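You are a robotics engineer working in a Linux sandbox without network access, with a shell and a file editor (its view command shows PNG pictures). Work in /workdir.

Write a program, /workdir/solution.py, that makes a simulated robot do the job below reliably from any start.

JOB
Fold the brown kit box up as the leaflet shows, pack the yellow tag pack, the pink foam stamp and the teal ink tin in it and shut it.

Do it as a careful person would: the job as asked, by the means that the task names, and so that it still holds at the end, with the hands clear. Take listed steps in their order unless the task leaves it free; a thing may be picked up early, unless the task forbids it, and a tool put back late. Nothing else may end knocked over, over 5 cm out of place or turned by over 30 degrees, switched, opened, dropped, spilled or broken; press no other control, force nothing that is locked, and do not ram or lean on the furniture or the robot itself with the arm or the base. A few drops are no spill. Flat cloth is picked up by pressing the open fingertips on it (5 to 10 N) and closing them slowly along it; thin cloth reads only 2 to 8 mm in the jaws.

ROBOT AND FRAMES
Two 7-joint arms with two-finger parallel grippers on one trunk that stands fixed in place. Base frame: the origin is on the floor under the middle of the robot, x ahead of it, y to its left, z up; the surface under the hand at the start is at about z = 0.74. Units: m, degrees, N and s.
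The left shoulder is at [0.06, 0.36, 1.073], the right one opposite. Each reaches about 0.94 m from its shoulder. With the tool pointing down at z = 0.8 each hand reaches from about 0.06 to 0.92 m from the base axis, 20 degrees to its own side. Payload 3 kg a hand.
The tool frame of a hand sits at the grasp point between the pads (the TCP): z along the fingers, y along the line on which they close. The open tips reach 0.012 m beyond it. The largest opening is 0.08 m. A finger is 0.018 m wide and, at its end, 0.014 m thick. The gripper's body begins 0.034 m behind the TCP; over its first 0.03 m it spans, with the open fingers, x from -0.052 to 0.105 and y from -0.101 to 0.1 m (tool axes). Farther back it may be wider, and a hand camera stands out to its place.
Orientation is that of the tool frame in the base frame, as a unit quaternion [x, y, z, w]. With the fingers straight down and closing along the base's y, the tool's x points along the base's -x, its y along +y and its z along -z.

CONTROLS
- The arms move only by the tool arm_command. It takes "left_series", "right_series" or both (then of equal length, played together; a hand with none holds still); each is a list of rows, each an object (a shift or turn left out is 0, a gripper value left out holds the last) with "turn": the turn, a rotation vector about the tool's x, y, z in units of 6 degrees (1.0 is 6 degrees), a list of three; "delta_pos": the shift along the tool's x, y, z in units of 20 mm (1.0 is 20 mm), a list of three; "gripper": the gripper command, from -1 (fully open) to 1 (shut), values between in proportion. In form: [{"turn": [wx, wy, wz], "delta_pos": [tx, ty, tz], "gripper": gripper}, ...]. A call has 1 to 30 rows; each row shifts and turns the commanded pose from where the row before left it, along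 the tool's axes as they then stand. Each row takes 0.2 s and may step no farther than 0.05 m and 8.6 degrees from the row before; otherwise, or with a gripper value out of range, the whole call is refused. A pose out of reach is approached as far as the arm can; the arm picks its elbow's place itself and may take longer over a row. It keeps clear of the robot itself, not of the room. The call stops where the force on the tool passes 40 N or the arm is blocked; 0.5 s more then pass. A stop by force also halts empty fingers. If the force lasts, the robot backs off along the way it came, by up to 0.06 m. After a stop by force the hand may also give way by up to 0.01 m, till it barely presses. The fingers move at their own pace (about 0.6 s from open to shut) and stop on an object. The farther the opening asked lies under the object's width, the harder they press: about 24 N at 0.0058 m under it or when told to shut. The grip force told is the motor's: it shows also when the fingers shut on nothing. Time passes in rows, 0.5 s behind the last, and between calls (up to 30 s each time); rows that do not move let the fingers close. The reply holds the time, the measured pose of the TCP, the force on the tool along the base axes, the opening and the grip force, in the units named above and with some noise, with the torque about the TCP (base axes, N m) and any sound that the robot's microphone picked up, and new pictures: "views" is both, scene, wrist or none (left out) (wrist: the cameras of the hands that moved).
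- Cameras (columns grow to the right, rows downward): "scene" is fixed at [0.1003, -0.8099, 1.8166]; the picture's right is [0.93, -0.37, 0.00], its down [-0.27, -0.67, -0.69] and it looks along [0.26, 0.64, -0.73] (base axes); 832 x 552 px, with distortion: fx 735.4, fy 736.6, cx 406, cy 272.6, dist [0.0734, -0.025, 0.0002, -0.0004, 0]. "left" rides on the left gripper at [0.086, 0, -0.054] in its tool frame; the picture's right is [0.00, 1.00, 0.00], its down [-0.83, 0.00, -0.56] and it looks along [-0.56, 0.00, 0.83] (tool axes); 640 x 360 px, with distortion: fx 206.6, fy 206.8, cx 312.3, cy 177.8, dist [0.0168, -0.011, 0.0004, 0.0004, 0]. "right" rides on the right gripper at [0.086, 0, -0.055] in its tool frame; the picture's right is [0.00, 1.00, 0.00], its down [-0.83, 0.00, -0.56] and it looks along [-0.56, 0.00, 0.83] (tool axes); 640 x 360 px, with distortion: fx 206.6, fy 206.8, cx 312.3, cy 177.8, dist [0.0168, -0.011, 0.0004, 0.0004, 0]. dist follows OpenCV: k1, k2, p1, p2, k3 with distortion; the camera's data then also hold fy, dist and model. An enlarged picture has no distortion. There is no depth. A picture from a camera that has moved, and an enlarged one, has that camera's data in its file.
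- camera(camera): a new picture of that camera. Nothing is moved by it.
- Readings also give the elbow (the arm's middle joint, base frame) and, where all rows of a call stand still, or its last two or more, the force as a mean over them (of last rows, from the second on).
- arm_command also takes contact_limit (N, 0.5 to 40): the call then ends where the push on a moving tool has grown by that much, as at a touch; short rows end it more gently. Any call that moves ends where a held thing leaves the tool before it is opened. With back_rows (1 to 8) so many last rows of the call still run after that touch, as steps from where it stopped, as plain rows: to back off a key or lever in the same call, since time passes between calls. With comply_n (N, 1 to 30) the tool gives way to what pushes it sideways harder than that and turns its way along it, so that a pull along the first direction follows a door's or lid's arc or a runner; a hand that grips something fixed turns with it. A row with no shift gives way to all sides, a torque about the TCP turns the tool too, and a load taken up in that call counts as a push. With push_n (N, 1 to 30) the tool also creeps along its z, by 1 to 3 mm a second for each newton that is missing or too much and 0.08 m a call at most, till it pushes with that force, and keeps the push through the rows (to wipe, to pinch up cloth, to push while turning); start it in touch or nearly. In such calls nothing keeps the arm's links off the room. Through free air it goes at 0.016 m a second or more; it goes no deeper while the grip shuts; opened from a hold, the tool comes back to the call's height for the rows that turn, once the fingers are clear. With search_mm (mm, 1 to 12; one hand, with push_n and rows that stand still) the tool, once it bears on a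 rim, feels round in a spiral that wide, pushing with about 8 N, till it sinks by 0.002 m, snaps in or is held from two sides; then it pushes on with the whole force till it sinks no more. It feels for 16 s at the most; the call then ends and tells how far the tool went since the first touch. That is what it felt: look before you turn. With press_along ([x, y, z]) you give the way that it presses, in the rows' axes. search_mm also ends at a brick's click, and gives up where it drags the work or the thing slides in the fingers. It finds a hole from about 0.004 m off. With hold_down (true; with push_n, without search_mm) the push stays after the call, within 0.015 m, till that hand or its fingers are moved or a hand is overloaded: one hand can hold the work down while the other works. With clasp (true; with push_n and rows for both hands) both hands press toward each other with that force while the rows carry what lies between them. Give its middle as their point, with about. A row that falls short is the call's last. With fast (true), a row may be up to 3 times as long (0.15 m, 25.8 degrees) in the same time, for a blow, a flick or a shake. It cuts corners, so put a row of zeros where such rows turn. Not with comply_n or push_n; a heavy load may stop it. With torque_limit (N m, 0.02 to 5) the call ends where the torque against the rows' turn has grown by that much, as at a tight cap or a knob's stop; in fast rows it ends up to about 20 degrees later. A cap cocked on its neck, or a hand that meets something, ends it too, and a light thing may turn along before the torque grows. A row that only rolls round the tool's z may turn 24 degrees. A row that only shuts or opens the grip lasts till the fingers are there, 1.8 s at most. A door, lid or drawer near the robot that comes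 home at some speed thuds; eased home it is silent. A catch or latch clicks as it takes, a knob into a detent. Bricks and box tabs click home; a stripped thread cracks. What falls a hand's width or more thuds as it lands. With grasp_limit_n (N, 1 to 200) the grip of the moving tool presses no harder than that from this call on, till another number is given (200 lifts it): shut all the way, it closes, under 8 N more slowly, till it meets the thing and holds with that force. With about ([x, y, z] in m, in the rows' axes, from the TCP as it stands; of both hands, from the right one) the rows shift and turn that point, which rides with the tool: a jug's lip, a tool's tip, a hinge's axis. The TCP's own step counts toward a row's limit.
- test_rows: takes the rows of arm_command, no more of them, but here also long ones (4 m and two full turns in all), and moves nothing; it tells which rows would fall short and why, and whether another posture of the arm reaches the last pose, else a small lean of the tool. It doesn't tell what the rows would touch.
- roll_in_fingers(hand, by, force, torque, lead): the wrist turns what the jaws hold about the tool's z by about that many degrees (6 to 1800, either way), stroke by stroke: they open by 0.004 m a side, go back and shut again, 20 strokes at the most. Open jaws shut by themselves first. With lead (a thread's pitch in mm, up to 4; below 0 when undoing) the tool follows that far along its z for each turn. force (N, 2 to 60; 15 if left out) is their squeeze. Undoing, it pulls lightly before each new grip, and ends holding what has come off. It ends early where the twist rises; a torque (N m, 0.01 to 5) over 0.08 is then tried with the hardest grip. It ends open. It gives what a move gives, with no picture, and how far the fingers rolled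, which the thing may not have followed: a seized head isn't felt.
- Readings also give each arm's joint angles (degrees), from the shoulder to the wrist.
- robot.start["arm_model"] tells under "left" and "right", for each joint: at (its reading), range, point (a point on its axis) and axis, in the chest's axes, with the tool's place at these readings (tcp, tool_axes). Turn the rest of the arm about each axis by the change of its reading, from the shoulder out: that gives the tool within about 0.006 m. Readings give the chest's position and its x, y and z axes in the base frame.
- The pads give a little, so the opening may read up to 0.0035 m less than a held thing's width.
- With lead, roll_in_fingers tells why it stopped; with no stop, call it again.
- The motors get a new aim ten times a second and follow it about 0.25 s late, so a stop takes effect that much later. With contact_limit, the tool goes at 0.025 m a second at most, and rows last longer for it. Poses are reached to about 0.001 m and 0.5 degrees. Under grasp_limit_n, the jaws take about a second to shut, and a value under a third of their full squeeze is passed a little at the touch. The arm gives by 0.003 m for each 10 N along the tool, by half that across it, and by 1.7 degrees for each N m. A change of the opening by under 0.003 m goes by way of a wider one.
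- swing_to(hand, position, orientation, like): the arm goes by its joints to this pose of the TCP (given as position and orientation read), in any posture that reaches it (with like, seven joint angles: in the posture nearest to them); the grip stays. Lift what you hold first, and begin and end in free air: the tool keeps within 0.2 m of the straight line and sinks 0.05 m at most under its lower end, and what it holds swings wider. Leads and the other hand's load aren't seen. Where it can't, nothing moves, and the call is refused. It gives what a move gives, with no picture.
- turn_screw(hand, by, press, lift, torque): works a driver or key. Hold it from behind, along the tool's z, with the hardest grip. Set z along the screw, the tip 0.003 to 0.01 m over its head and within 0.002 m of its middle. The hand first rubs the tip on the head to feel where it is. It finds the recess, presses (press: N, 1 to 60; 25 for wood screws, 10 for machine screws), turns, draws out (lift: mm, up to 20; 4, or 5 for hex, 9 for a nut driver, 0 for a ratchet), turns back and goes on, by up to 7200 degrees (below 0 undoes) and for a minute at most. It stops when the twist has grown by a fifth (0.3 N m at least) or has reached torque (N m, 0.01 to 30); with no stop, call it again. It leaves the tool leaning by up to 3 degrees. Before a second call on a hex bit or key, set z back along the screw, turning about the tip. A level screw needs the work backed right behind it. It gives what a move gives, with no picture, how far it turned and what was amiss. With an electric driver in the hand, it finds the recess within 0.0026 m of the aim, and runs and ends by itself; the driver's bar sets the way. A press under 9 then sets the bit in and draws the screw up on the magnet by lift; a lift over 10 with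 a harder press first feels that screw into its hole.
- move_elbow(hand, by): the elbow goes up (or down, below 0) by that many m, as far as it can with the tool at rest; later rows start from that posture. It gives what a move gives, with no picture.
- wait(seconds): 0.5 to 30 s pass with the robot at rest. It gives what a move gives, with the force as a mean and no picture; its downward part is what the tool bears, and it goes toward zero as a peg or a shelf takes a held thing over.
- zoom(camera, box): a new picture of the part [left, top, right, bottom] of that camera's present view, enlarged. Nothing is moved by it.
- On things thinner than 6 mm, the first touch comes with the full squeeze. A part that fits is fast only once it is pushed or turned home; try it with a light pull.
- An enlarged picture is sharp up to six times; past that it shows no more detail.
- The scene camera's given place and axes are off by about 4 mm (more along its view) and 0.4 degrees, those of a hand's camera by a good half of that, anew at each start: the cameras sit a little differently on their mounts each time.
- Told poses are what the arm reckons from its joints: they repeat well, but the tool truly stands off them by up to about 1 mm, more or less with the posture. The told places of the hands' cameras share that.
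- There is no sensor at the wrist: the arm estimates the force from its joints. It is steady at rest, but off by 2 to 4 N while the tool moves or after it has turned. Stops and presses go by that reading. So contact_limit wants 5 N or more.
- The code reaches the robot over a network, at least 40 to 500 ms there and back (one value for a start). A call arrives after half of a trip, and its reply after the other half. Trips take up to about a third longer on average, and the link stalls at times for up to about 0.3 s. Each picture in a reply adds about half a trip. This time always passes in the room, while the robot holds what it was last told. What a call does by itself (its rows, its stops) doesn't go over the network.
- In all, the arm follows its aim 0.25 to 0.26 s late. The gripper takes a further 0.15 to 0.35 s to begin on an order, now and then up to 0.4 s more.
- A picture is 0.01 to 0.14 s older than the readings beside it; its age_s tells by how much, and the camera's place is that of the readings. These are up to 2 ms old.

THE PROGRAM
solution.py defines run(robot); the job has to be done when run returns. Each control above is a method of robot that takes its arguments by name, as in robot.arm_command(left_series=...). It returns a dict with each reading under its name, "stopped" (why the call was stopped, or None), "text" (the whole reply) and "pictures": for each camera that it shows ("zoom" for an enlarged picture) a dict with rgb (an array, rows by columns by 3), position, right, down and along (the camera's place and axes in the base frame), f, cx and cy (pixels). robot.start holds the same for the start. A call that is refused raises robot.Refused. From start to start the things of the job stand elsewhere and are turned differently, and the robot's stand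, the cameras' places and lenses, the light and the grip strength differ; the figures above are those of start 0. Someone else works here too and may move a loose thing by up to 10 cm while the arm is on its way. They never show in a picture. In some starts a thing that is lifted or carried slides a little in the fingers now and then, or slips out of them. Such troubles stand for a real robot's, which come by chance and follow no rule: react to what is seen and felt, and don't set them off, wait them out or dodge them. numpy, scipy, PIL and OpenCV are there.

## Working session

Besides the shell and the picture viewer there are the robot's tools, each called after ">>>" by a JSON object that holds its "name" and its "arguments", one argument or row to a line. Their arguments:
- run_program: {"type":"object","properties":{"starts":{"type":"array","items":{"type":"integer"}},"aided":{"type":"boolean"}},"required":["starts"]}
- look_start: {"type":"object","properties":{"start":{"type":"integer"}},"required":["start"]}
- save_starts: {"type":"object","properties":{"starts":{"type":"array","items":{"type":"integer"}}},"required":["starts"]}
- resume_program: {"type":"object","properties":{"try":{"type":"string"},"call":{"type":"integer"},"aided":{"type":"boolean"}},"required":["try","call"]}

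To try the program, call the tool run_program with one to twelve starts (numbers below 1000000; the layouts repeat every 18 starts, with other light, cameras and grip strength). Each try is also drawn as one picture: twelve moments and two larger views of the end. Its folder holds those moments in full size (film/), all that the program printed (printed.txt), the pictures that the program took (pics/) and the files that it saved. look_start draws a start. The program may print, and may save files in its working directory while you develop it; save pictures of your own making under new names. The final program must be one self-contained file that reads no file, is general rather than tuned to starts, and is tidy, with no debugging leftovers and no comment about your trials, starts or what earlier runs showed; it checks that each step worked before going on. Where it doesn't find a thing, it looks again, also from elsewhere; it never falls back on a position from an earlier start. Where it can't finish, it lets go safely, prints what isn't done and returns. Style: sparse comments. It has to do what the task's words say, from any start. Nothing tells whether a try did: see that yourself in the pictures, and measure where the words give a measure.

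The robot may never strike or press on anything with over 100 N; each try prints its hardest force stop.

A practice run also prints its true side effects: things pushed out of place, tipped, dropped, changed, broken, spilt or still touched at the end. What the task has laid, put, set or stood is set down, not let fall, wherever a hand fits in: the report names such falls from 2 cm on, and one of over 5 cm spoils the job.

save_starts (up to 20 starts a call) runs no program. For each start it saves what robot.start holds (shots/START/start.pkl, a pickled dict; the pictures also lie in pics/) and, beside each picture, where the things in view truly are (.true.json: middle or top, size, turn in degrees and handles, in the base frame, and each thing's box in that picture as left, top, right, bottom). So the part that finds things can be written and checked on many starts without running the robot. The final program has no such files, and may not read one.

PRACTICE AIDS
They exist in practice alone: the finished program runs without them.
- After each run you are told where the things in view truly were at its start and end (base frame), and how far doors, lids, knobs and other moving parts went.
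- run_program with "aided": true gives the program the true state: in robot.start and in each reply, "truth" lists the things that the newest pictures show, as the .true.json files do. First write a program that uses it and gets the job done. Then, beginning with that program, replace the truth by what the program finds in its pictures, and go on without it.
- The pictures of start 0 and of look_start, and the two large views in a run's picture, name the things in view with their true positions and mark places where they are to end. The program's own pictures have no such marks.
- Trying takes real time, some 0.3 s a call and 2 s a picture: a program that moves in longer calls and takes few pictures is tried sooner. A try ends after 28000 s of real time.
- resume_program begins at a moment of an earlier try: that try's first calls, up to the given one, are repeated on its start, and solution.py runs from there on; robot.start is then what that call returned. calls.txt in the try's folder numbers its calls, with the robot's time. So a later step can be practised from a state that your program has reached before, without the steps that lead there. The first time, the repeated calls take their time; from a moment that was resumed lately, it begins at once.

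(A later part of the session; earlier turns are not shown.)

```bash
cd /workdir/dev; ls; wc -l a_base.py b_card.py c_steps.py d_pack.py f_eyes.py e_job.py; cat mka.sh mk.sh; cat a_base.py b_card.py
```

```text
a_base.py
aid.py
all.py
arm.py
b_card.py
c_steps.py
calls.py
d_pack.py
e_job.py
eyes_fake.py
eyes_true.py
f_eyes.py
fake.py
fb.py
ib.py
lg.sh
lib0.py
log.txt
m.py
mk.sh
mka.sh
old
pk.py
plan.py
pv.py
rec.py
recs.py
rect.py
rp.py
sb.py
scan.py
sheet.py
st.py
st_ok_shut.py
t.py
tx.py
var.py
vb.py
views.py
vlib.py
x1.py
  213 a_base.py
   35 b_card.py
  438 c_steps.py
  183 d_pack.py
  360 f_eyes.py
  224 e_job.py
 1453 total
#!/bin/bash
/workdir/dev/mk.sh a_base.py b_card.py c_steps.py d_pack.py f_eyes.py e_job.py aid.py eyes_fake.py "$@"
#!/bin/bash
# FROM=048_start3 mk.sh files...
cd /workdir/dev; (cat "$@"; echo "_FROM = '$FROM'"; cat rec.py) > ../solution.py; python3 -m py_compile ../solution.py
"""Fold the kit box, pack the three items and shut it.

Most poses are given in the box frame: origin under the middle of the box's base, on the work board;
X toward the far side, Y toward the front wall, Z up. Lengths in m, angles in degrees.
"""
from collections import namedtuple
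from contextlib import suppress
from itertools import product

import cv2
import numpy as np
from scipy.optimize import least_squares
from scipy.spatial.transform import Rotation
from scipy.stats import theilslopes

HANDS = ("left", "right")
SIDE = {"left": 1, "right": -1}
EX, EY, EZ = np.eye(3)
BOARD_Z = 0.746
TIP = 0.0123                                # fingertips beyond the TCP
FINGER, HALF_FINGER = 0.0137, 0.0085        # a fingertip's thickness and half width
OPEN = 0.08
LEFT_SHOULDER = np.array([0.06, 0.36, 1.073])
SWIVEL = {"left": 0, "right": 36}           # the right elbow stands out, so that the forearms clear each other


class Hitch(Exception):
    """A step did not go as meant."""


# ---------------------------------------------------------------- poses

Pose = namedtuple("Pose", "tip R width")    # tip: the middle between the fingertips


def rot(axis, deg):
    return cv2.Rodrigues(np.asarray(axis, float) * np.radians(deg))[0]


def sincos(deg):
    return np.sin(np.radians(deg)), np.cos(np.radians(deg))


def heading(R):
    return np.degrees(np.arctan2(R[1, 0], R[0, 0]))


def arc(start, end, step=7):
    return np.linspace(start, end, int(abs(end - start) / step) + 2)[1:]


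def facing(azimuth, lean=0):
    """Fingers down, the camera toward the azimuth, the hand leaning to the camera's side."""
    return rot(EZ, azimuth) @ rot(EY, lean) @ np.diag([1.0, -1.0, -1.0])


def outward(hand, lean, roll=0, twist=0):
    """Closing along X and leaning away from the other hand."""
    return rot(EZ, twist) @ rot(EY, roll) @ facing(90 * SIDE[hand], lean)


def touch(point, R, width=None, spot=(0, 0, 0)):
    """The pose that puts a spot of the fingers (tool axes, from the tips' middle) on a point."""
    return Pose(np.array(point, float) - R @ np.array(spot, float), R, width)


def moved(pose, dx=0.0, dy=0.0, dz=0.0, width=None):
    return Pose(pose.tip + (dx, dy, dz), pose.R, pose.width if width is None else width)


def above(pose, dz):
    return moved(pose, dz=dz)


# ---------------------------------------------------------------- arms

class Rig:
    """Moves the hands through poses of the box frame."""

    def __init__(self, robot):
        self.robot, self.reply = robot, robot.start
        self.origin, self.axes = np.array([0.6, 0, BOARD_Z]), np.eye(3)     # the middle of the work space, till the box is found
        self.aim = {hand: self.tcp(hand) for hand in HANDS}
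        self.heard = ""

    def call(self, name, **args):
        try:
            reply = getattr(self.robot, name)(**args)
        except self.robot.Refused as refusal:
            raise Hitch(f"{name} was refused: {refusal}") from refusal
        self.reply = {**self.reply, **reply}
        self.heard += "".join(line for line in reply["text"].splitlines() if line.startswith("heard"))
        return reply

    def tcp(self, hand):
        return np.array(self.reply[hand + "_position"]), Rotation.from_quat(self.reply[hand + "_orientation"]).as_matrix()

    def width(self, hand):
        return self.reply[hand + "_width"]

    def force(self, hand):
        return self.axes.T @ self.reply[hand + "_force"]

    def to_box(self, p, R):
        return Pose(self.axes.T @ (p + TIP * R[:, 2] - self.origin), self.axes.T @ R, None)

    def to_base(self, pose):
        R = self.axes @ pose.R
        return self.origin + self.axes @ pose.tip - TIP * R[:, 2], R

    def aimed(self, hand):
        return self.to_box(*self.aim[hand])

    def measured(self, hand):
        return self.to_box(*self.tcp(hand))

    def rows(self, ways, step, turn):
        """Rows that take the hands through their ways in step with each other."""
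        rows, at = {hand: [] for hand in ways}, dict(self.aim)
        for i in range(max(map(len, ways.values()))):
            legs = {}
            for hand, way in ways.items():
                pose = way[min(i, len(way) - 1)]
                p, R = self.to_base(pose)
                legs[hand] = (p - at[hand][0], Rotation.from_matrix(at[hand][1].T @ R).as_rotvec(degrees=True), pose.width)
            count = max(max(np.linalg.norm(shift) / step, np.linalg.norm(spin) / turn) for shift, spin, _ in legs.values())
            count = max(1, int(np.ceil(count - 1e-6)))
            for hand, (shift, spin, width) in legs.items():
                p, R = at[hand]
                for _ in range(count):
                    row = {"delta_pos": (R.T @ shift / count / 0.02).tolist(), "turn": (spin / count / 6).tolist()}
                    if width is not None:
                        row["gripper"] = float(np.clip(1 - 2 * width / OPEN, -1, 1))
                    rows[hand].append(row)
                    R = R @ Rotation.from_rotvec(spin / count, degrees=True).as_matrix()
                at[hand] = (p + shift, R)
        return rows, at

    def go(self, left=None, right=None, step=0.04, turn=8.0, hold=0, **options):
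        """Each hand follows its pose or list of poses; then it rests for `hold` rows."""
        ways = {hand: way if isinstance(way, list) else [way] for hand, way in zip(HANDS, (left, right)) if way is not None}
        rows, end = self.rows(ways, step, turn)
        series = {hand + "_series": way + [{"delta_pos": [0, 0, 0]}] * hold for hand, way in rows.items()}
        for first in range(0, len(next(iter(series.values()))), 30):
            reply = self.call("arm_command", **{name: way[first:first + 30] for name, way in series.items()}, **options)
            short = [line for line in reply["text"].splitlines() if "short by" in line]
            if reply["stopped"] or short:
                self.aim.update({hand: self.tcp(hand) for hand in (HANDS if reply["stopped"] else ways)})
                raise Hitch(reply["stopped"] or short[0])
        self.aim = end
        for hand in ways:  #D
            if np.linalg.norm(self.tcp(hand)[0] - end[hand][0]) > 0.0025 + 0.0005 * np.linalg.norm(self.force(hand)):  #D
                print("MISS", getattr(self.robot, "i", 0), hand, ((self.measured(hand).tip - self.aimed(hand).tip) * 1000).round(1), self.force(hand).round())  #D

    def wait(self, seconds):
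        self.call("wait", seconds=seconds)

    def ease(self, hand):
        """Stop pressing, gently."""
        if np.linalg.norm(self.force(hand)) > 6:
            self.go(step=0.003, **{hand: self.measured(hand)})

    def release(self, hand, width):
        self.ease(hand)
        self.go(hold=2, grasp_limit_n=200, **{hand: moved(self.aimed(hand), width=width)})

    def chain(self, hand, joints):
        """The TCP, the tool's axes and the elbow's outward swivel at these joint angles (chest axes)."""
        model = self.robot.start["arm_model"][hand]
        R, t, points = np.eye(3), np.zeros(3), []
        for point, axis, change in zip(np.array(model["point"]), model["axis"], np.subtract(joints, model["at"])):
            points.append(R @ point + t)
            turn = rot(axis, change)
            R, t = R @ turn, R @ (point - turn @ point) + t
        reach, elbow = points[4] - points[0], points[3] - points[0]
        across = np.cross(EZ, reach)
        swivel = np.arctan2(SIDE[hand] * elbow @ across, elbow @ np.cross(reach / np.linalg.norm(reach), across))
        return R @ model["tcp"] + t, R @ np.array(model["tool_axes"]).T, np.degrees(swivel)

    def swivel(self, hand):
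        return self.chain(hand, self.reply[hand + "_joint angles"])[2]

    def swing(self, hand, pose):
        """Go to the pose by the joints, into an untwisted posture with the elbow on its usual side; the hand must be well clear."""
        now, swivel, (p, R) = np.array(self.reply[hand + "_joint angles"]), SWIVEL[hand] / 2, self.to_base(pose)
        target = p + self.chain(hand, now)[0] - self.tcp(hand)[0]
        low, high = np.array(self.robot.start["arm_model"][hand]["range"]).T

        def error(joints):
            p2, R2, swivel2 = self.chain(hand, joints)
            return np.r_[5 * (p2 - target), Rotation.from_matrix(R2.T @ R).as_rotvec(), np.radians(swivel2 - swivel)]
        guess = np.clip([30 - swivel, 10 + swivel / 2, 1.5 * swivel, now[3], -0.7 * swivel, now[5], now[6]], low + 1, high - 1)
        like = least_squares(error, guess, bounds=(low, high), max_nfev=40).x
        reply = self.call("swing_to", hand=hand, position=p.tolist(), orientation=Rotation.from_matrix(R).as_quat().tolist(), like=like.tolist())
        if reply["stopped"]:
            self.aim = {h: self.tcp(h) for h in HANDS}
            raise Hitch(reply["stopped"])
        self.aim[hand] = p, R

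    def settle(self, hand, clear=False):
        """In free air: draw the reckoned aim toward the reading, since rows are relative, and set the elbow."""
        (p, R), (p2, R2) = self.aim[hand], self.tcp(hand)
        weight = 1 if np.linalg.norm(p2 - p) > 0.002 else 0.5
        self.aim[hand] = p + weight * (p2 - p), Rotation.from_matrix([R, R2]).mean([1 - weight, weight]).as_matrix()
        swivel = SWIVEL[hand]
        twisted = abs(self.reply[hand + "_joint angles"][2] - 1.5 * swivel) > 70
        if clear and (twisted or self.swivel(hand) < swivel - 24):
            with suppress(Hitch):
                self.swing(hand, self.aimed(hand))
        now = self.swivel(hand)
        if abs(now - swivel) > 6 and (abs(now) > 12 or swivel * now > 0):
            self.call("move_elbow", hand=hand, by=float(0.3 * (sincos(swivel)[1] - sincos(now)[1]) + 0.02 * (swivel == 0)), **({"deg": swivel + 8 * np.sign(now) * (swivel == 0)} if getattr(self.robot, "fake", 0) is True else {}))
            print("elbow", hand, round(now), round(self.swivel(hand)), np.round(self.reply[hand + "_joint angles"][:3]))  #D


# ---------------------------------------------------------------- the box

HALF = 0.0015                               # half the card's thickness; the creases lie at this height
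SIDE_X, SIDE_LENGTH, EAR_Y = 0.0914, 0.0535, 0.078
FRONT_Y, FRONT_HALF, FRONT_CHAIN = 0.0818, 0.089, 0.1147
BACK_Y, WALL, LID = -0.0815, 0.053, 0.153
WING_X, WING, FLAP_Y, FLAP = 0.0874, 0.0453, -0.2875, 0.0475

Panel = namedtuple("Panel", "parent outward crease outline")


def panel(parent, outward, crease, half, flip=None):
    """Outlines are in mm: of a paired panel, to be flipped; else the +X half of a symmetric one."""
    half = np.array(half) / 1000
    return Panel(parent, outward, crease, np.r_[half, half[::-1] * (-1, 1)] if flip is None else half * flip)


PANELS = {"base": panel(None, EY, 0, [(91.4, -81.5), (91.4, 81.8)]),
          "front wall": panel("base", EY, FRONT_Y, [(91.4, 81.8), (93.3, 86), (93.3, 134.8)]),
          "wall top": panel("front wall", EY, 0.1348, [(88.5, 134.8), (88.3, 141.4)]),
          "inner wall": panel("wall top", EY, 0.1414, [(88.3, 141.4), (86.3, 193.2), (68, 193.2), (66, 196.2), (35, 196.2), (33, 193.2)]),
          "back wall": panel("base", -EY, -BACK_Y, [(91.8, -134.6), (91.8, -81.5)]),
          "lid": panel("back wall", -EY, 0.1346, [(87.4, -287.5), (87.4, -134.6)]),
          "flap": panel("lid", -EY, -FLAP_Y, [(70.4, -334.4), (82.4, -291), (82, -287.5)])}
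for _end, _x in (("far", 1), ("near", -1)):
    PANELS[f"{_end} side"] = panel("base", _x * EX, SIDE_X, [(91.4, -78), (145, -78), (145, 78), (91.4, 78)], (_x, 1))
    PANELS[f"{_end} wing"] = panel("lid", _x * EX, WING_X, [(87.4, -283), (132.7, -266), (132.7, -192), (123.5, -174), (115, -160),
                                                            (105, -150), (96.5, -144.5), (87.4, -142.5)], (_x, 1))
    for _ear, _y in (("front", 1), ("back", -1)):
        PANELS[f"{_end} {_ear} ear"] = panel(f"{_end} side", _y * EY, EAR_Y, [(95.5, 78), (143, 78), (143, 119), (133, 139), (95.5, 139)], (_x, _y))
HINGES = list(PANELS)[1:]
LATCHED = {"far side": 90, "near side": 90, "far front ear": 90, "near front ear": 90, "front wall": 90, "wall top": 83, "inner wall": 96}
SHUT = {"back wall": 90, "lid": 91, "far wing": 88, "near wing": 88, "flap": 90}
```

```bash
cd /workdir/dev; cat c_steps.py; cat x1.py
```

```text
# ---------------------------------------------------------------- folding

def fingertip(hand, side, point, lean, roll, outer=False, back=0.0, twist=0):
    """The open hand with the low edge of its +X (side 1) or -X finger on a point."""
    spot = (HALF_FINGER, SIDE[hand] * side * (OPEN / 2 + FINGER * outer), -back)
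    return touch(point, outward(hand, lean, roll, twist), OPEN, spot)


def behind_wall(hand, side, hinge, length, y, angle, roll, lean, inset=0.002, below=0.008):
    """The outer finger's pad behind a side wall or wing that stands at this angle."""
    s, c = sincos(angle)
    r, back = (length - inset, below) if angle + roll <= 90 else (length - 0.011, 0)
    return fingertip(hand, side, (side * (hinge + r * c + HALF * s), y, HALF + r * s - HALF * c), lean, side * roll, back=back)


def scoop(pad):
    """The way of a pad that presses on an overhanging edge and lifts it to 45 degrees."""
    return [pad(angle, roll, inset=inset, below=below) for angle, roll, below, inset in
            ((0, 8, .003, .005), (5, 15, .004, .005), (10, 20, .005, .004), (20, 20, .007, .003), (30, 20, .008, .002), (45, 20, .008, .002))]


def pinch(hand, side, y, z=0.03, width=None, lean=12, out=0.0):
    return touch((side * (SIDE_X + out), y, z), outward(hand, lean), width)


def ear_pose(hand, side, angle, gap=0.0, out=0.0):
    """Shut fingers behind an ear of the hand's own end."""
    s, c = sincos(angle)
    along, normal = np.array([-side * s, SIDE[hand] * c]), np.array([side * c, SIDE[hand] * s])
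    clear = FINGER * abs(normal[0]) + HALF_FINGER * abs(normal[1]) + HALF + gap
    x, y = np.array([side * (SIDE_X + out), SIDE[hand] * EAR_Y]) + 0.045 * along + clear * normal
    return touch((x, y, 0.028), outward(hand, 15 if hand == "left" else 20), 0.0)


def fork(x, y, z, roll, width, spot):
    """The left hand closing along Y."""
    return touch((x, y, z), rot(EX, -roll) @ facing(180), width, spot)


def behind_end(x, hinge_y, length, angle, gap=0.0, deep=0.009, inset=0.011, lean=25):
    """The shut right hand behind a panel that points to -Y when it lies flat."""
    s, c = sincos(angle)
    r, back = (length + gap, deep) if angle + lean <= 90 else (length - inset, 0)
    return touch((x, hinge_y - r * c - HALF * s, HALF + r * s - HALF * c), outward("right", lean), 0.0, (-HALF_FINGER, 0, -back))


def on_lid(lid, x, r, depth, wall=90):
    """The point r along the lid from its hinge and `depth` toward its inside."""
    s, c = sincos(lid + wall - 90)
    hinge = np.array([x, BACK_Y - WALL * sincos(wall)[1], HALF + WALL * sincos(wall)[0]])
    return hinge + r * np.array([0, s, c]) + depth * np.array([0, c, -s])


def on_wing(angle):
    s, c = sincos(angle)
    return WING_X + 0.027 * c + HALF * s, 0.027 * s - HALF * c


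def vee(lid, wing, r=0.114, wall=90, roll=None, x=None):
    """The open right hand: one fingertip on the lid, the other on the far wing."""
    wing_x, depth = on_wing(wing)
    s, c = sincos(lid + wall - 90)
    inward = np.array([0, c, -s])
    roll = np.degrees(np.arcsin((depth + 0.0027) / OPEN)) if roll is None else roll
    R = facing(-90, np.clip(82 - lid, 18, 48)) @ rot(EX, -roll)
    off = HALF + HALF_FINGER * abs(inward @ R[:, 0]) + FINGER * max(0, inward @ R[:, 1])
    return touch(on_lid(lid, wing_x - OPEN * sincos(roll)[1] if x is None else x, r, -off, wall), R, OPEN, (0, OPEN / 2, 0))


def poke(lid, wing, out=0.0):
    """The shut left hand with a corner of its tips on the near wing."""
    R = facing(170, 23)
    x, depth = on_wing(wing)
    corner = max(((a, b, 0) for a in (-HALF_FINGER, HALF_FINGER) for b in (-FINGER, FINGER)), key=lambda spot: R[0] @ spot)
    return touch(on_lid(lid, -x - out, 0.122, depth), R, 0.0, corner)


def on_flap(lid, flap):
    """The shut left hand on the flap's outside, no lower than just over the front wall."""
    s, c = sincos(flap - 90)
    root, point = on_lid(lid, -0.035, LID + HALF, 0), on_lid(lid, -0.035, LID + HALF - 0.038 * s, 0.038 * c)
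    point = root + (point - root) * min(1, (root[2] - 0.0675) / (root[2] - point[2]))
    return touch(point, outward("left", 27), 0.0, (-HALF_FINGER, 0, 0))


class Folder:
    """The leaflet's steps. Each starts with the hands above the box and leaves them free."""

    def __init__(self, rig, eyes):
        self.rig, self.eyes, self.go = rig, eyes, rig.go

    def farness(self):
        return np.clip((self.rig.origin[0] - 0.46) / 0.18, 0, 1)

    def hold_side(self, hand, side, y, lean):
        """Pinch a side wall and press the box on the board by it."""
        def at(z, width, out=0.0):
            return {hand: pinch(hand, side, y, z, width, lean, out)}
        self.go(**at(0.09, 0.05, 0.006))
        self.rig.settle(hand)
        self.go(**at(0.03, 0.05, 0.006))
        self.go(hold=3, **at(0.03, 0.0))
        self.go(step=0.004, **at(0.026, None))
        log(self.rig, "held %s" % self.rig.width(hand), "Ls Rs")  #D
        if not 0.0012 < self.rig.width(hand) < 0.006:
            raise Hitch("the side wall is not between the fingers")

    def let_go(self, hand, width=0.03):
        self.rig.release(hand, width)
        self.go(**{hand: above(self.rig.aimed(hand), 0.07)})

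    def shove(self, distance):
        """Push the flat blank toward the robot, away from the leaflet and out over the board's edge."""
        R = facing(180, 11)

        def both(dx, z):
            return {"left": touch((FRONT_HALF + dx, 0.156, z), R, 0.0, (HALF_FINGER, 0, 0)),
                    "right": touch((WING_X + WING + dx, -0.254, z), R, 0.0, (HALF_FINGER, 0, 0))}
        self.go(**both(0.007, 0.1))
        self.rig.settle("left")
        self.go(**both(0.007, 0.008))
        self.go(step=0.002, hold=1, **both(0.007, 0.0005))
        self.go(step=0.008, **both(-distance, 0.0005))
        log(self.rig, "pushed", "")  #D
        self.go(**both(0.007 - distance, 0.1))
        self.rig.origin = self.rig.origin - distance * self.rig.axes[:, 0]

    def far_side(self):
        """Pressing the overhanging edge tips the far edge up for the other hand."""
        far = self.farness()
        lean, roll = 8 + 8 * far, 20 - 6 * far

        def pad(angle, roll, **where):
            return behind_wall("left", 1, SIDE_X, SIDE_LENGTH, 0.04, angle, roll, 15 + 10 * far, **where)
        press = fingertip("right", -1, (-0.138, -0.04, -0.007), lean, -6.2, outer=True)
        ready = pad(14, roll - 5, inset=-0.010, below=0.009)
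        self.go(left=[above(ready, 0.06), above(ready, 0.008)], right=[above(press, 0.06), above(press, 0.016)])
        self.go(left=ready, right=press, step=0.002, hold=1)
        log(self.rig, "seesaw", "Ls Rs")  #D
        self.go(left=pad(14, roll - 5, inset=0.003, below=0.009), step=0.003)
        self.go(right=fingertip("right", 1, (-0.044, -0.04, -0.007), lean, 2), step=0.002, turn=1.5, hold=1)
        log(self.rig, "hold", "Ls Rs")  #D
        self.go(left=[pad(a, roll, inset=0.003) for a in arc(14, 45)], step=0.004, turn=3)
        self.go(left=[pad(a, np.interp(a, (45, 100), (roll, 20))) for a in arc(45, 156)], step=0.01)
        log(self.rig, "top", "Ls Rs")  #D
        self.rig.wait(5)
        self.go(left=[pad(a, 20) for a in arc(156, 80, 12)], step=0.02)

    def near_side(self):
        def pad(angle, roll, **where):
            return behind_wall("right", -1, SIDE_X, SIDE_LENGTH, -0.06, angle, roll, 8 + 8 * self.farness(), **where)
        pin = fingertip("left", -1, (0.022, 0.058, -0.012), 18, -12, outer=True, twist=-10)
        ready = pad(0, 8, inset=-0.008, below=0.003)
        self.go(left=[above(pin, 0.08), above(pin, 0.015)], right=[above(ready, 0.06), above(ready, 0.008)])
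        self.go(left=pin, right=ready, step=0.002, hold=1)
        log(self.rig, "pin", "Ls Rs")  #D
        self.go(right=scoop(pad), step=0.003, turn=3)
        log(self.rig, "45", "Ls Rs")  #D
        self.go(right=[pad(a, 20) for a in arc(45, 156)], step=0.01)
        log(self.rig, "top", "Ls Rs")  #D
        self.rig.wait(5)
        self.go(right=[pad(a, 20) for a in arc(156, 80, 12)], step=0.02)

    def ear(self, hand, side, top, out=0.0):
        """Bend an ear well past square, so that it springs back to square."""
        ready = ear_pose(hand, side, -35, gap=0.005)
        self.go(**{hand: [above(ready, 0.06), ready]})
        self.go(step=0.012, **{hand: [ear_pose(hand, side, a, out=out * max(0, a - 90) / (top - 90)) for a in arc(-35, top, 10)]})
        log(self.rig, "top", "Lfe Rfe" if hand == "left" else "Lbe Rbe")  #D
        self.rig.wait(4)
        back = [ear_pose(hand, side, a) for a in arc(top, 70, 15)]
        self.go(step=0.02, **{hand: back + [above(back[-1], 0.06)]})

    def front_ears(self):
        self.hold_side("right", 1, -0.04, 12)
        if self.eyes.angle["near front ear"] < 70:
            self.ear("left", -1, 145, out=0.005)
        if self.eyes.angle["far front ear"] < 70:
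            self.ear("left", 1, 145)
        self.let_go("right")

    def front_wall(self):
        """Raise the front wall, roll its top and the inner wall over the ears and click the tabs home."""
        angle = self.eyes.angle

        def astride(y, z, roll, width=0.044):
            return fork(-0.05, y, z, roll, width, (0, 0.022, 0))
        self.hold_side("right", 1, -0.04, 12)
        if angle["wall top"] + angle["inner wall"] < 60:
            self.roll_over(angle["front wall"] + (angle["wall top"] + angle["inner wall"]) / 2)
        else:
            self.right_curl(angle["front wall"])
        log(self.rig, "over", "Lfe Rfe Fw Wt Iw")  #D
        self.go(left=[astride(*at) for at in ((.0865, .046, 18), (.0855, .040, 15), (.085, .034, 12), (.085, .028, 8),
                                             (.085, .022, 4), (.085, .016, 0), (.1, .014, 0))], step=0.003, turn=3)
        log(self.rig, "down", "Lfe Rfe Fw Wt Iw")  #D
        self.latch()
        self.rig.release("left", 0.024)
        self.go(left=[fork(-0.05, 0.078, 0.07, 0, None, (0, 0, 0)), fork(-0.04, 0.14, 0.09, 0, None, (0, 0, 0))])
        self.let_go("right")

    def roll_over(self, start):
        """Stand the straight strip of front wall and inner wall up and bend it over the ears."""
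        def behind(x, angle, gap=0.0):
            s, c = sincos(angle)
            r, back = (FRONT_CHAIN + gap, 0.013) if angle <= 68 else (FRONT_CHAIN - 0.013, 0)
            return fork(x, FRONT_Y + r * c + HALF * s, HALF + r * s - HALF * c, 22, 0.0, (0, -FINGER, -back))

        def under(gap):
            return fork(0.06, 0.199 + gap, 0.046, 22, 0.0, (0, -FINGER, -0.013))

        def over(angle):
            s, c = sincos(angle)
            r = 0.05 - 0.006 * angle / 62
            return fork(-0.05, FRONT_Y - r * s + HALF * c, HALF + WALL + r * c + HALF * s, 20, 0.044, (0, -0.022 - FINGER, 0))
        self.go(left=above(under(0.018), 0.08))
        self.rig.settle("left")
        if start < 25:
            self.go(left=under(0.016), right=pinch("right", 1, -0.04, 0.068, lean=19), step=0.01)
            log(self.rig, "lifted", "Fw Wt Iw")  #D
            self.go(left=under(-0.002), step=0.004)
            self.go(left=behind(0.06, 23, -0.002), right=pinch("right", 1, -0.04, 0.026), step=0.004, hold=1, contact_limit=28)
            log(self.rig, "lowered", "Fw Wt Iw")  #D
        else:
            self.go(left=[under(0.016), behind(0.06, 23, -0.002)], step=0.02)
        self.go(left=[behind(0.06, a) for a in arc(23, 70, 5)], step=0.01)
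        self.go(left=[behind(-0.05, a) for a in (70, *arc(70, 90, 5))], step=0.02)
        self.go(left=over(0), hold=3)
        self.go(left=[over(a) for a in arc(0, 62, 6)] + [fork(-0.05, 0.0875, 0.054, 20, 0.044, (0, 0.022, 0))], step=0.008)

    def right_curl(self, start):
        """Stand up a front wall whose inner wall is already bent over."""
        def behind(angle, gap=0.0, width=OPEN):
            s, c = sincos(angle)
            r = WALL + 0.002 + gap
            return fork(-0.05, FRONT_Y + r * c + 0.003 * s, HALF + r * s, 20, width, (0, width / 2, -0.009))
        start = min(start, 65)
        self.go(left=[above(behind(start, 0.015), 0.06), behind(start, 0.015)])
        self.go(left=[behind(a) for a in (start, *arc(start, 90))], step=0.006)
        self.go(left=[behind(90, width=width) for width in arc(OPEN, 0.044, 0.004)], hold=2)

    def latch(self):
        """Squeeze the two walls together and press on their top; rocking lifts the tabs on their way over the base."""
        rig = self.rig

        def squeeze(roll, z=0.0135, width=0.0):
            return fork(-0.05, 0.0782, z, roll, width, (0, 0, 0))
        rig.heard = ""
        for _ in range(3):
            self.go(left=squeeze(-2), hold=5, grasp_limit_n=200)
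            log(rig, "squeeze %s %s" % (rig.width("left"), rig.heard), "Fw Wt Iw")  #D
            if rig.width("left") < 0.005:
                raise Hitch("the front wall is not between the fingers")
            for _ in range(5):
                if rig.width("left") > 0.0105:
                    self.go(left=[squeeze(6)] * 3 + [squeeze(-1)], turn=2, hold=1)
                    log(rig, "rock %s %s" % (rig.width("left"), rig.heard), "Fw Wt Iw")  #D
            self.go(left=squeeze(0), hold=3, grasp_limit_n=7)
            self.go(left=squeeze(0, 0.001), step=0.002, hold=4)
            log(rig, "palm %s %s" % (rig.width("left"), rig.heard), "Fw Wt Iw")  #D
            self.go(left=squeeze(0, 0.008), hold=3, grasp_limit_n=200)
            log(rig, "firm %s %s" % (rig.width("left"), rig.heard), "Fw Wt Iw")  #D
            if "click" in rig.heard:
                return
            self.go(left=squeeze(0, width=0.02), hold=3)

    def back_ears(self):
        self.hold_side("left", 1, 0.05, 15)
        if self.eyes.angle["near back ear"] < 75:
            self.ear("right", -1, 158)
        if self.eyes.angle["far back ear"] < 75:
            self.ear("right", 1, 160)
        self.let_go("left")

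    def carry(self, hand, side, origin, yaw):
        """Slide the box to a place on the board by a side wall."""
        self.hold_side(hand, side, *((0.05, 15) if hand == "left" else (-0.04, 12)))
        held = self.rig.measured(hand)
        self.go(**{hand: above(held, 0.001)})
        self.rig.origin, self.rig.axes = origin, rot(EZ, yaw)
        self.go(step=0.015, turn=2, **{hand: [above(held, 0.001), held]})
        self.let_go(hand)

    def far_wing(self):
        roll = 20 - 4 * self.farness()

        def pad(angle, roll, **where):
            return behind_wall("right", 1, WING_X, WING, -0.26, angle, roll, 18, **where)

        def press(z, roll):
            return fingertip("left", -1, (-0.130, -0.198, z), 6, roll, outer=True, twist=30)
        ready = pad(16, roll - 5, inset=-0.010, below=0.009)
        self.go(left=above(press(-0.008, -6.2), 0.11), right=above(ready, 0.08))
        for hand in HANDS:
            self.rig.settle(hand)
        self.go(left=above(press(-0.008, -6.2), 0.016), right=above(ready, 0.008))
        self.go(left=press(-0.008, -6.2), right=ready, step=0.002, hold=1)
        log(self.rig, "seesaw", "Lid Lw Rw")  #D
        self.go(right=pad(16, roll - 5, inset=0.003, below=0.009), step=0.003)
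        self.go(left=press(-0.004, 2), step=0.002, turn=1.5, hold=1)
        log(self.rig, "hold", "Lid Lw Rw")  #D
        self.go(right=[pad(a, roll, inset=0.003) for a in arc(16, 45)], step=0.004, turn=3)
        self.go(right=[pad(a, roll) for a in arc(45, 102)], step=0.01)
        log(self.rig, "top", "Lid Lw Rw")  #D
        self.rig.wait(4)
        self.go(right=[pad(a, roll) for a in arc(102, 48, 12)], step=0.02)

    def pin_lid(self):
        pin = fingertip("right", -1, (0.0, -0.283, -0.010), 22, -8, outer=True, twist=-15)
        self.go(right=above(pin, 0.07))
        self.rig.settle("right")
        self.go(right=above(pin, 0.015))
        self.go(right=pin, step=0.002, hold=1)
        log(self.rig, "pin", "Lid Lw Rw")  #D

    def near_wing(self):
        def pad(angle, roll, lean=2, **where):
            return behind_wall("left", -1, WING_X, WING, -0.192, angle, roll, lean, **where)
        ready = pad(0, 8, inset=-0.008, below=0.003)
        self.pin_lid()
        self.go(left=[above(ready, 0.10), above(ready, 0.008)])
        self.go(left=[ready] + scoop(pad), step=0.003, turn=3)
        log(self.rig, "45", "Lid Lw Rw")  #D
        self.go(left=[pad(a, 20, 10) for a in arc(45, 106)], step=0.01)
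        log(self.rig, "top", "Lid Lw Rw")  #D
        self.rig.wait(4)
        self.go(left=[pad(a, 20, 7) for a in arc(106, 48, 12)], step=0.02)

    def start_flap(self):
        """Lift the lid by its near wing to get under the flap."""
        def on_near_wing(z, width, roll=0):
            return touch((-WING_X, -0.2, z), outward("left", 7, roll), width)

        def behind(angle, gap=0.0):
            return behind_end(-0.052, FLAP_Y, FLAP, angle, gap)
        self.pin_lid()
        self.go(left=[on_near_wing(0.10, 0.07), on_near_wing(0.007, 0.07)])
        self.go(left=on_near_wing(0.007, 0.0), hold=3)
        log(self.rig, "pinched %s" % self.rig.width("left"), "Lid Rw Fl")  #D
        pin = self.rig.aimed("right")
        self.rig.ease("right")
        self.go(right=[above(pin, 0.02), moved(pin, 0, -0.05, 0.03, width=0.0), above(behind(20, 0.02), 0.01)])
        self.go(left=on_near_wing(0.03, None), right=behind(20, 0.02), step=0.006)
        self.go(right=behind(20, 0.002), step=0.004)
        log(self.rig, "under", "Lid Rw Fl")  #D
        self.go(left=on_near_wing(-0.003, None, 3), right=behind(20, -0.002), step=0.003, hold=1)
        log(self.rig, "lowered", "Lid Rw Fl")  #D
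        self.go(right=[behind(a, -0.002) for a in arc(20, 60, 5)] + [behind(a) for a in arc(60, 88, 5)], step=0.005)
        self.go(right=[behind(a) for a in arc(88, 66, 10)] + [behind(40, 0.012)], step=0.01)
        self.let_go("left", 0.06)

    def crease_flap(self):
        """Upright fingers bend the flap over without lifting the lid."""
        def behind(angle, gap=0.0):
            return behind_end(-0.052, FLAP_Y, FLAP, angle, gap, lean=8)
        self.hold_side("left", -1, 0.05, 15)
        self.go(right=[above(behind(35, 0.014), 0.06), behind(35, 0.014)])
        self.go(right=[behind(a) for a in arc(35, 160)], step=0.008)
        log(self.rig, "top", "Lid Fl")  #D
        self.rig.wait(4)
        self.go(right=[behind(a) for a in arc(150, 75, 12)] + [behind(50, 0.015)], step=0.02)
        self.let_go("left")

    def back_wall(self):
        """Tip the box to get under the lid's end, then raise the lid and with it the back wall."""
        def behind(angle, gap=-0.001):
            return behind_end(-0.083, BACK_Y, WALL + LID + HALF, angle, gap, 0.013, 0.013)

        def bend(lid, wall=90):
            return touch(on_lid(lid, -0.083, 0.141, -HALF, wall), outward("right", 25), 0.0, (-HALF_FINGER, 0, 0))
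        self.hold_side("left", -1, 0.05, 15)
        self.go(right=[above(behind(6.5, 0.035), 0.08), above(behind(6.5, 0.035), 0.02), behind(6.5, 0.018)])
        self.go(left=pinch("left", -1, 0.05, 0.05, lean=21), step=0.006, turn=2)
        self.go(right=behind(6.5, 0.002), step=0.004)
        log(self.rig, "under", "Bw Lid")  #D
        self.go(left=pinch("left", -1, 0.05, 0.024, lean=15), right=behind(7), step=0.003, turn=1.5, hold=1, contact_limit=28)
        log(self.rig, "lowered", "Bw Lid")  #D
        self.go(right=[behind(a) for a in arc(7, 90, 4)] + [bend(a) for a in arc(0, 27, 5)], step=0.015)
        log(self.rig, "top", "Bw Lid Lbe Rbe")  #D
        self.rig.wait(4)
        self.go(right=[bend(np.interp(a, (50, 90), (8, 27)), a) for a in arc(90, 30, 8)], step=0.03)
        self.let_go("left")

    def shut(self):
        """Squeeze the wings inward while the lid comes down, tuck the flap in and press the lid home."""
        rig = self.rig

        def on_front(z):
            return touch((-0.05, 0.083, z), outward("left", 18), 0.0, (HALF_FINGER, 0, 0))

        def raising(wall):
            return vee(np.interp(wall, (50, 90), (8, 20)), 35, np.interp(wall, (60, 90), (0.122, 0.114)), wall)

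        def pressing(lid, r=0.105):
            return vee(lid, 90, r, roll=-5, x=0.02)

        def squeezing(stations):
            return {"left": [poke(*at) for at in stations], "right": [vee(*at) for at in stations]}
        self.go(left=[on_front(0.08), on_front(0.064)], right=[moved(raising(25), 0, -0.02, 0.1), raising(25)], hold=1)
        self.go(left=on_front(0.046), step=0.003)
        stage(rig, "shut1", Bw=90, Lid=30)  #D
        self.go(right=[raising(a) for a in arc(25, 90, 8)] + [vee(a, 35) for a in (26, 32, 37)], step=0.025)
        log(rig, "up", "Bw Lid Lw Rw")  #D
        rig.wait(3)
        self.go(right=[vee(a, 35) for a in (32, 27)], step=0.012)
        self.go(left=on_front(0.062), step=0.003)
        self.go(left=[on_front(0.066), touch((-0.14, 0.06, 0.10), rot(EZ, 160) @ rot(EY, 12) @ rot(EZ, -160) @ facing(140), 0.0),
                      poke(27, 35, 0.02), poke(27, 35)])
        stage(rig, "shut2", Lw=105, Rw=105)  #D
        self.go(**squeezing([(27, wing) for wing in arc(35, 113, 8)]))
        log(rig, "squeezed", "Bw Lid Lw Rw")  #D
        stage(rig, "shut3", Lid=45)  #D
        self.go(step=0.01, **squeezing([(lid, 113) for lid in arc(27, 58, 2)]))
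        log(rig, "58", "Bw Lid Lw Rw")  #D
        stage(rig, "rel", Lid=58, Lw=90, Rw=90)  #D
        way = squeezing([(58, wing) for wing in arc(113, 65, 10)])
        self.go(left=way["left"] + [poke(58, 65, 0.02)], right=way["right"] + [pressing(58, 0.114)])
        log(rig, "rel", "Bw Lid Lw Rw")  #D
        stage(rig, "ramp")  #D
        rig.settle("right")
        self.go(left=[touch((-0.135, 0.06, 0.10), facing(130, 6), 0.0), touch((-0.10, 0.115, 0.09), facing(95, 12), 0.0),
                      moved(on_flap(66, 90), dy=0.03)], right=[pressing(58, 0.114), pressing(62, 0.11), pressing(66)])
        self.eyes.follow(self.eyes.look("left"), {**SHUT, "lid": 66})
        log(rig, "followed " + pose_error(self.eyes), "Bw Lid Lw Rw Fl")  #D
        stage(rig, "tuck", Lid=66, Fl=104)  #D
        self.go(left=moved(on_flap(66, 90), dy=0.008), right=pressing(66))
        self.go(left=on_flap(66, 108), step=0.004)
        log(rig, "tuck", "Lid Lw Rw Fl")  #D
        self.go(left=[on_flap(a, 108) for a in arc(66, 77, 1.5)], right=[pressing(a + 1) for a in arc(66, 77, 1.5)], step=0.01)
        log(rig, "77", "Lid Lw Rw Fl")  #D
        tucked = rig.aimed("left")
        self.go(left=[moved(tucked, dy=0.02), moved(tucked, dy=0.06, dz=0.04)])
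        stage(rig, "home", Lid=85)  #D
        self.go(right=[pressing(a) for a in arc(79, 93, 2)], step=0.01, hold=15)
        log(rig, "home", "Bw Lid Lw Rw Fl")  #D
        self.go(right=above(rig.aimed("right"), 0.02), step=0.004)

def _crease(self):
    self.hold_side("left", -1, 0.05, 15)
    for lean, dy, slide in [(8, 0, 0), (8, .002, 0), (8, -.002, 0), (8, 0, 1), (8, .002, 1), (25, 0, 0), (-8, 0, 0), (-8, .002, 0), (-8, -.002, 0), (-8, .002, 1), (0, 0, 1), (0, .003, 1), (0, -.003, 1), (8, 0, 0)]:
        def behind(angle, gap=0.0):
            return moved(behind_end(-0.052, FLAP_Y, FLAP, angle, gap, deep=np.interp(angle, (42, 85), (0.006, 0.014)) if slide else 0.009, inset=0.014 if slide else 0.011, lean=lean), dy=dy)
        self.go(right=[above(behind(35, 0.014), 0.06), behind(35, 0.014)])
        self.go(right=[behind(a) for a in arc(35, 85)], step=0.008)
        log(self.rig, f"{lean} {dy} {slide}", "Bw Lid Fl")
        self.go(right=[behind(a) for a in arc(85, 45, 12)] + [behind(35, 0.015)], step=0.02)
    raise SystemError("done")
Folder.crease_flap = _crease
```

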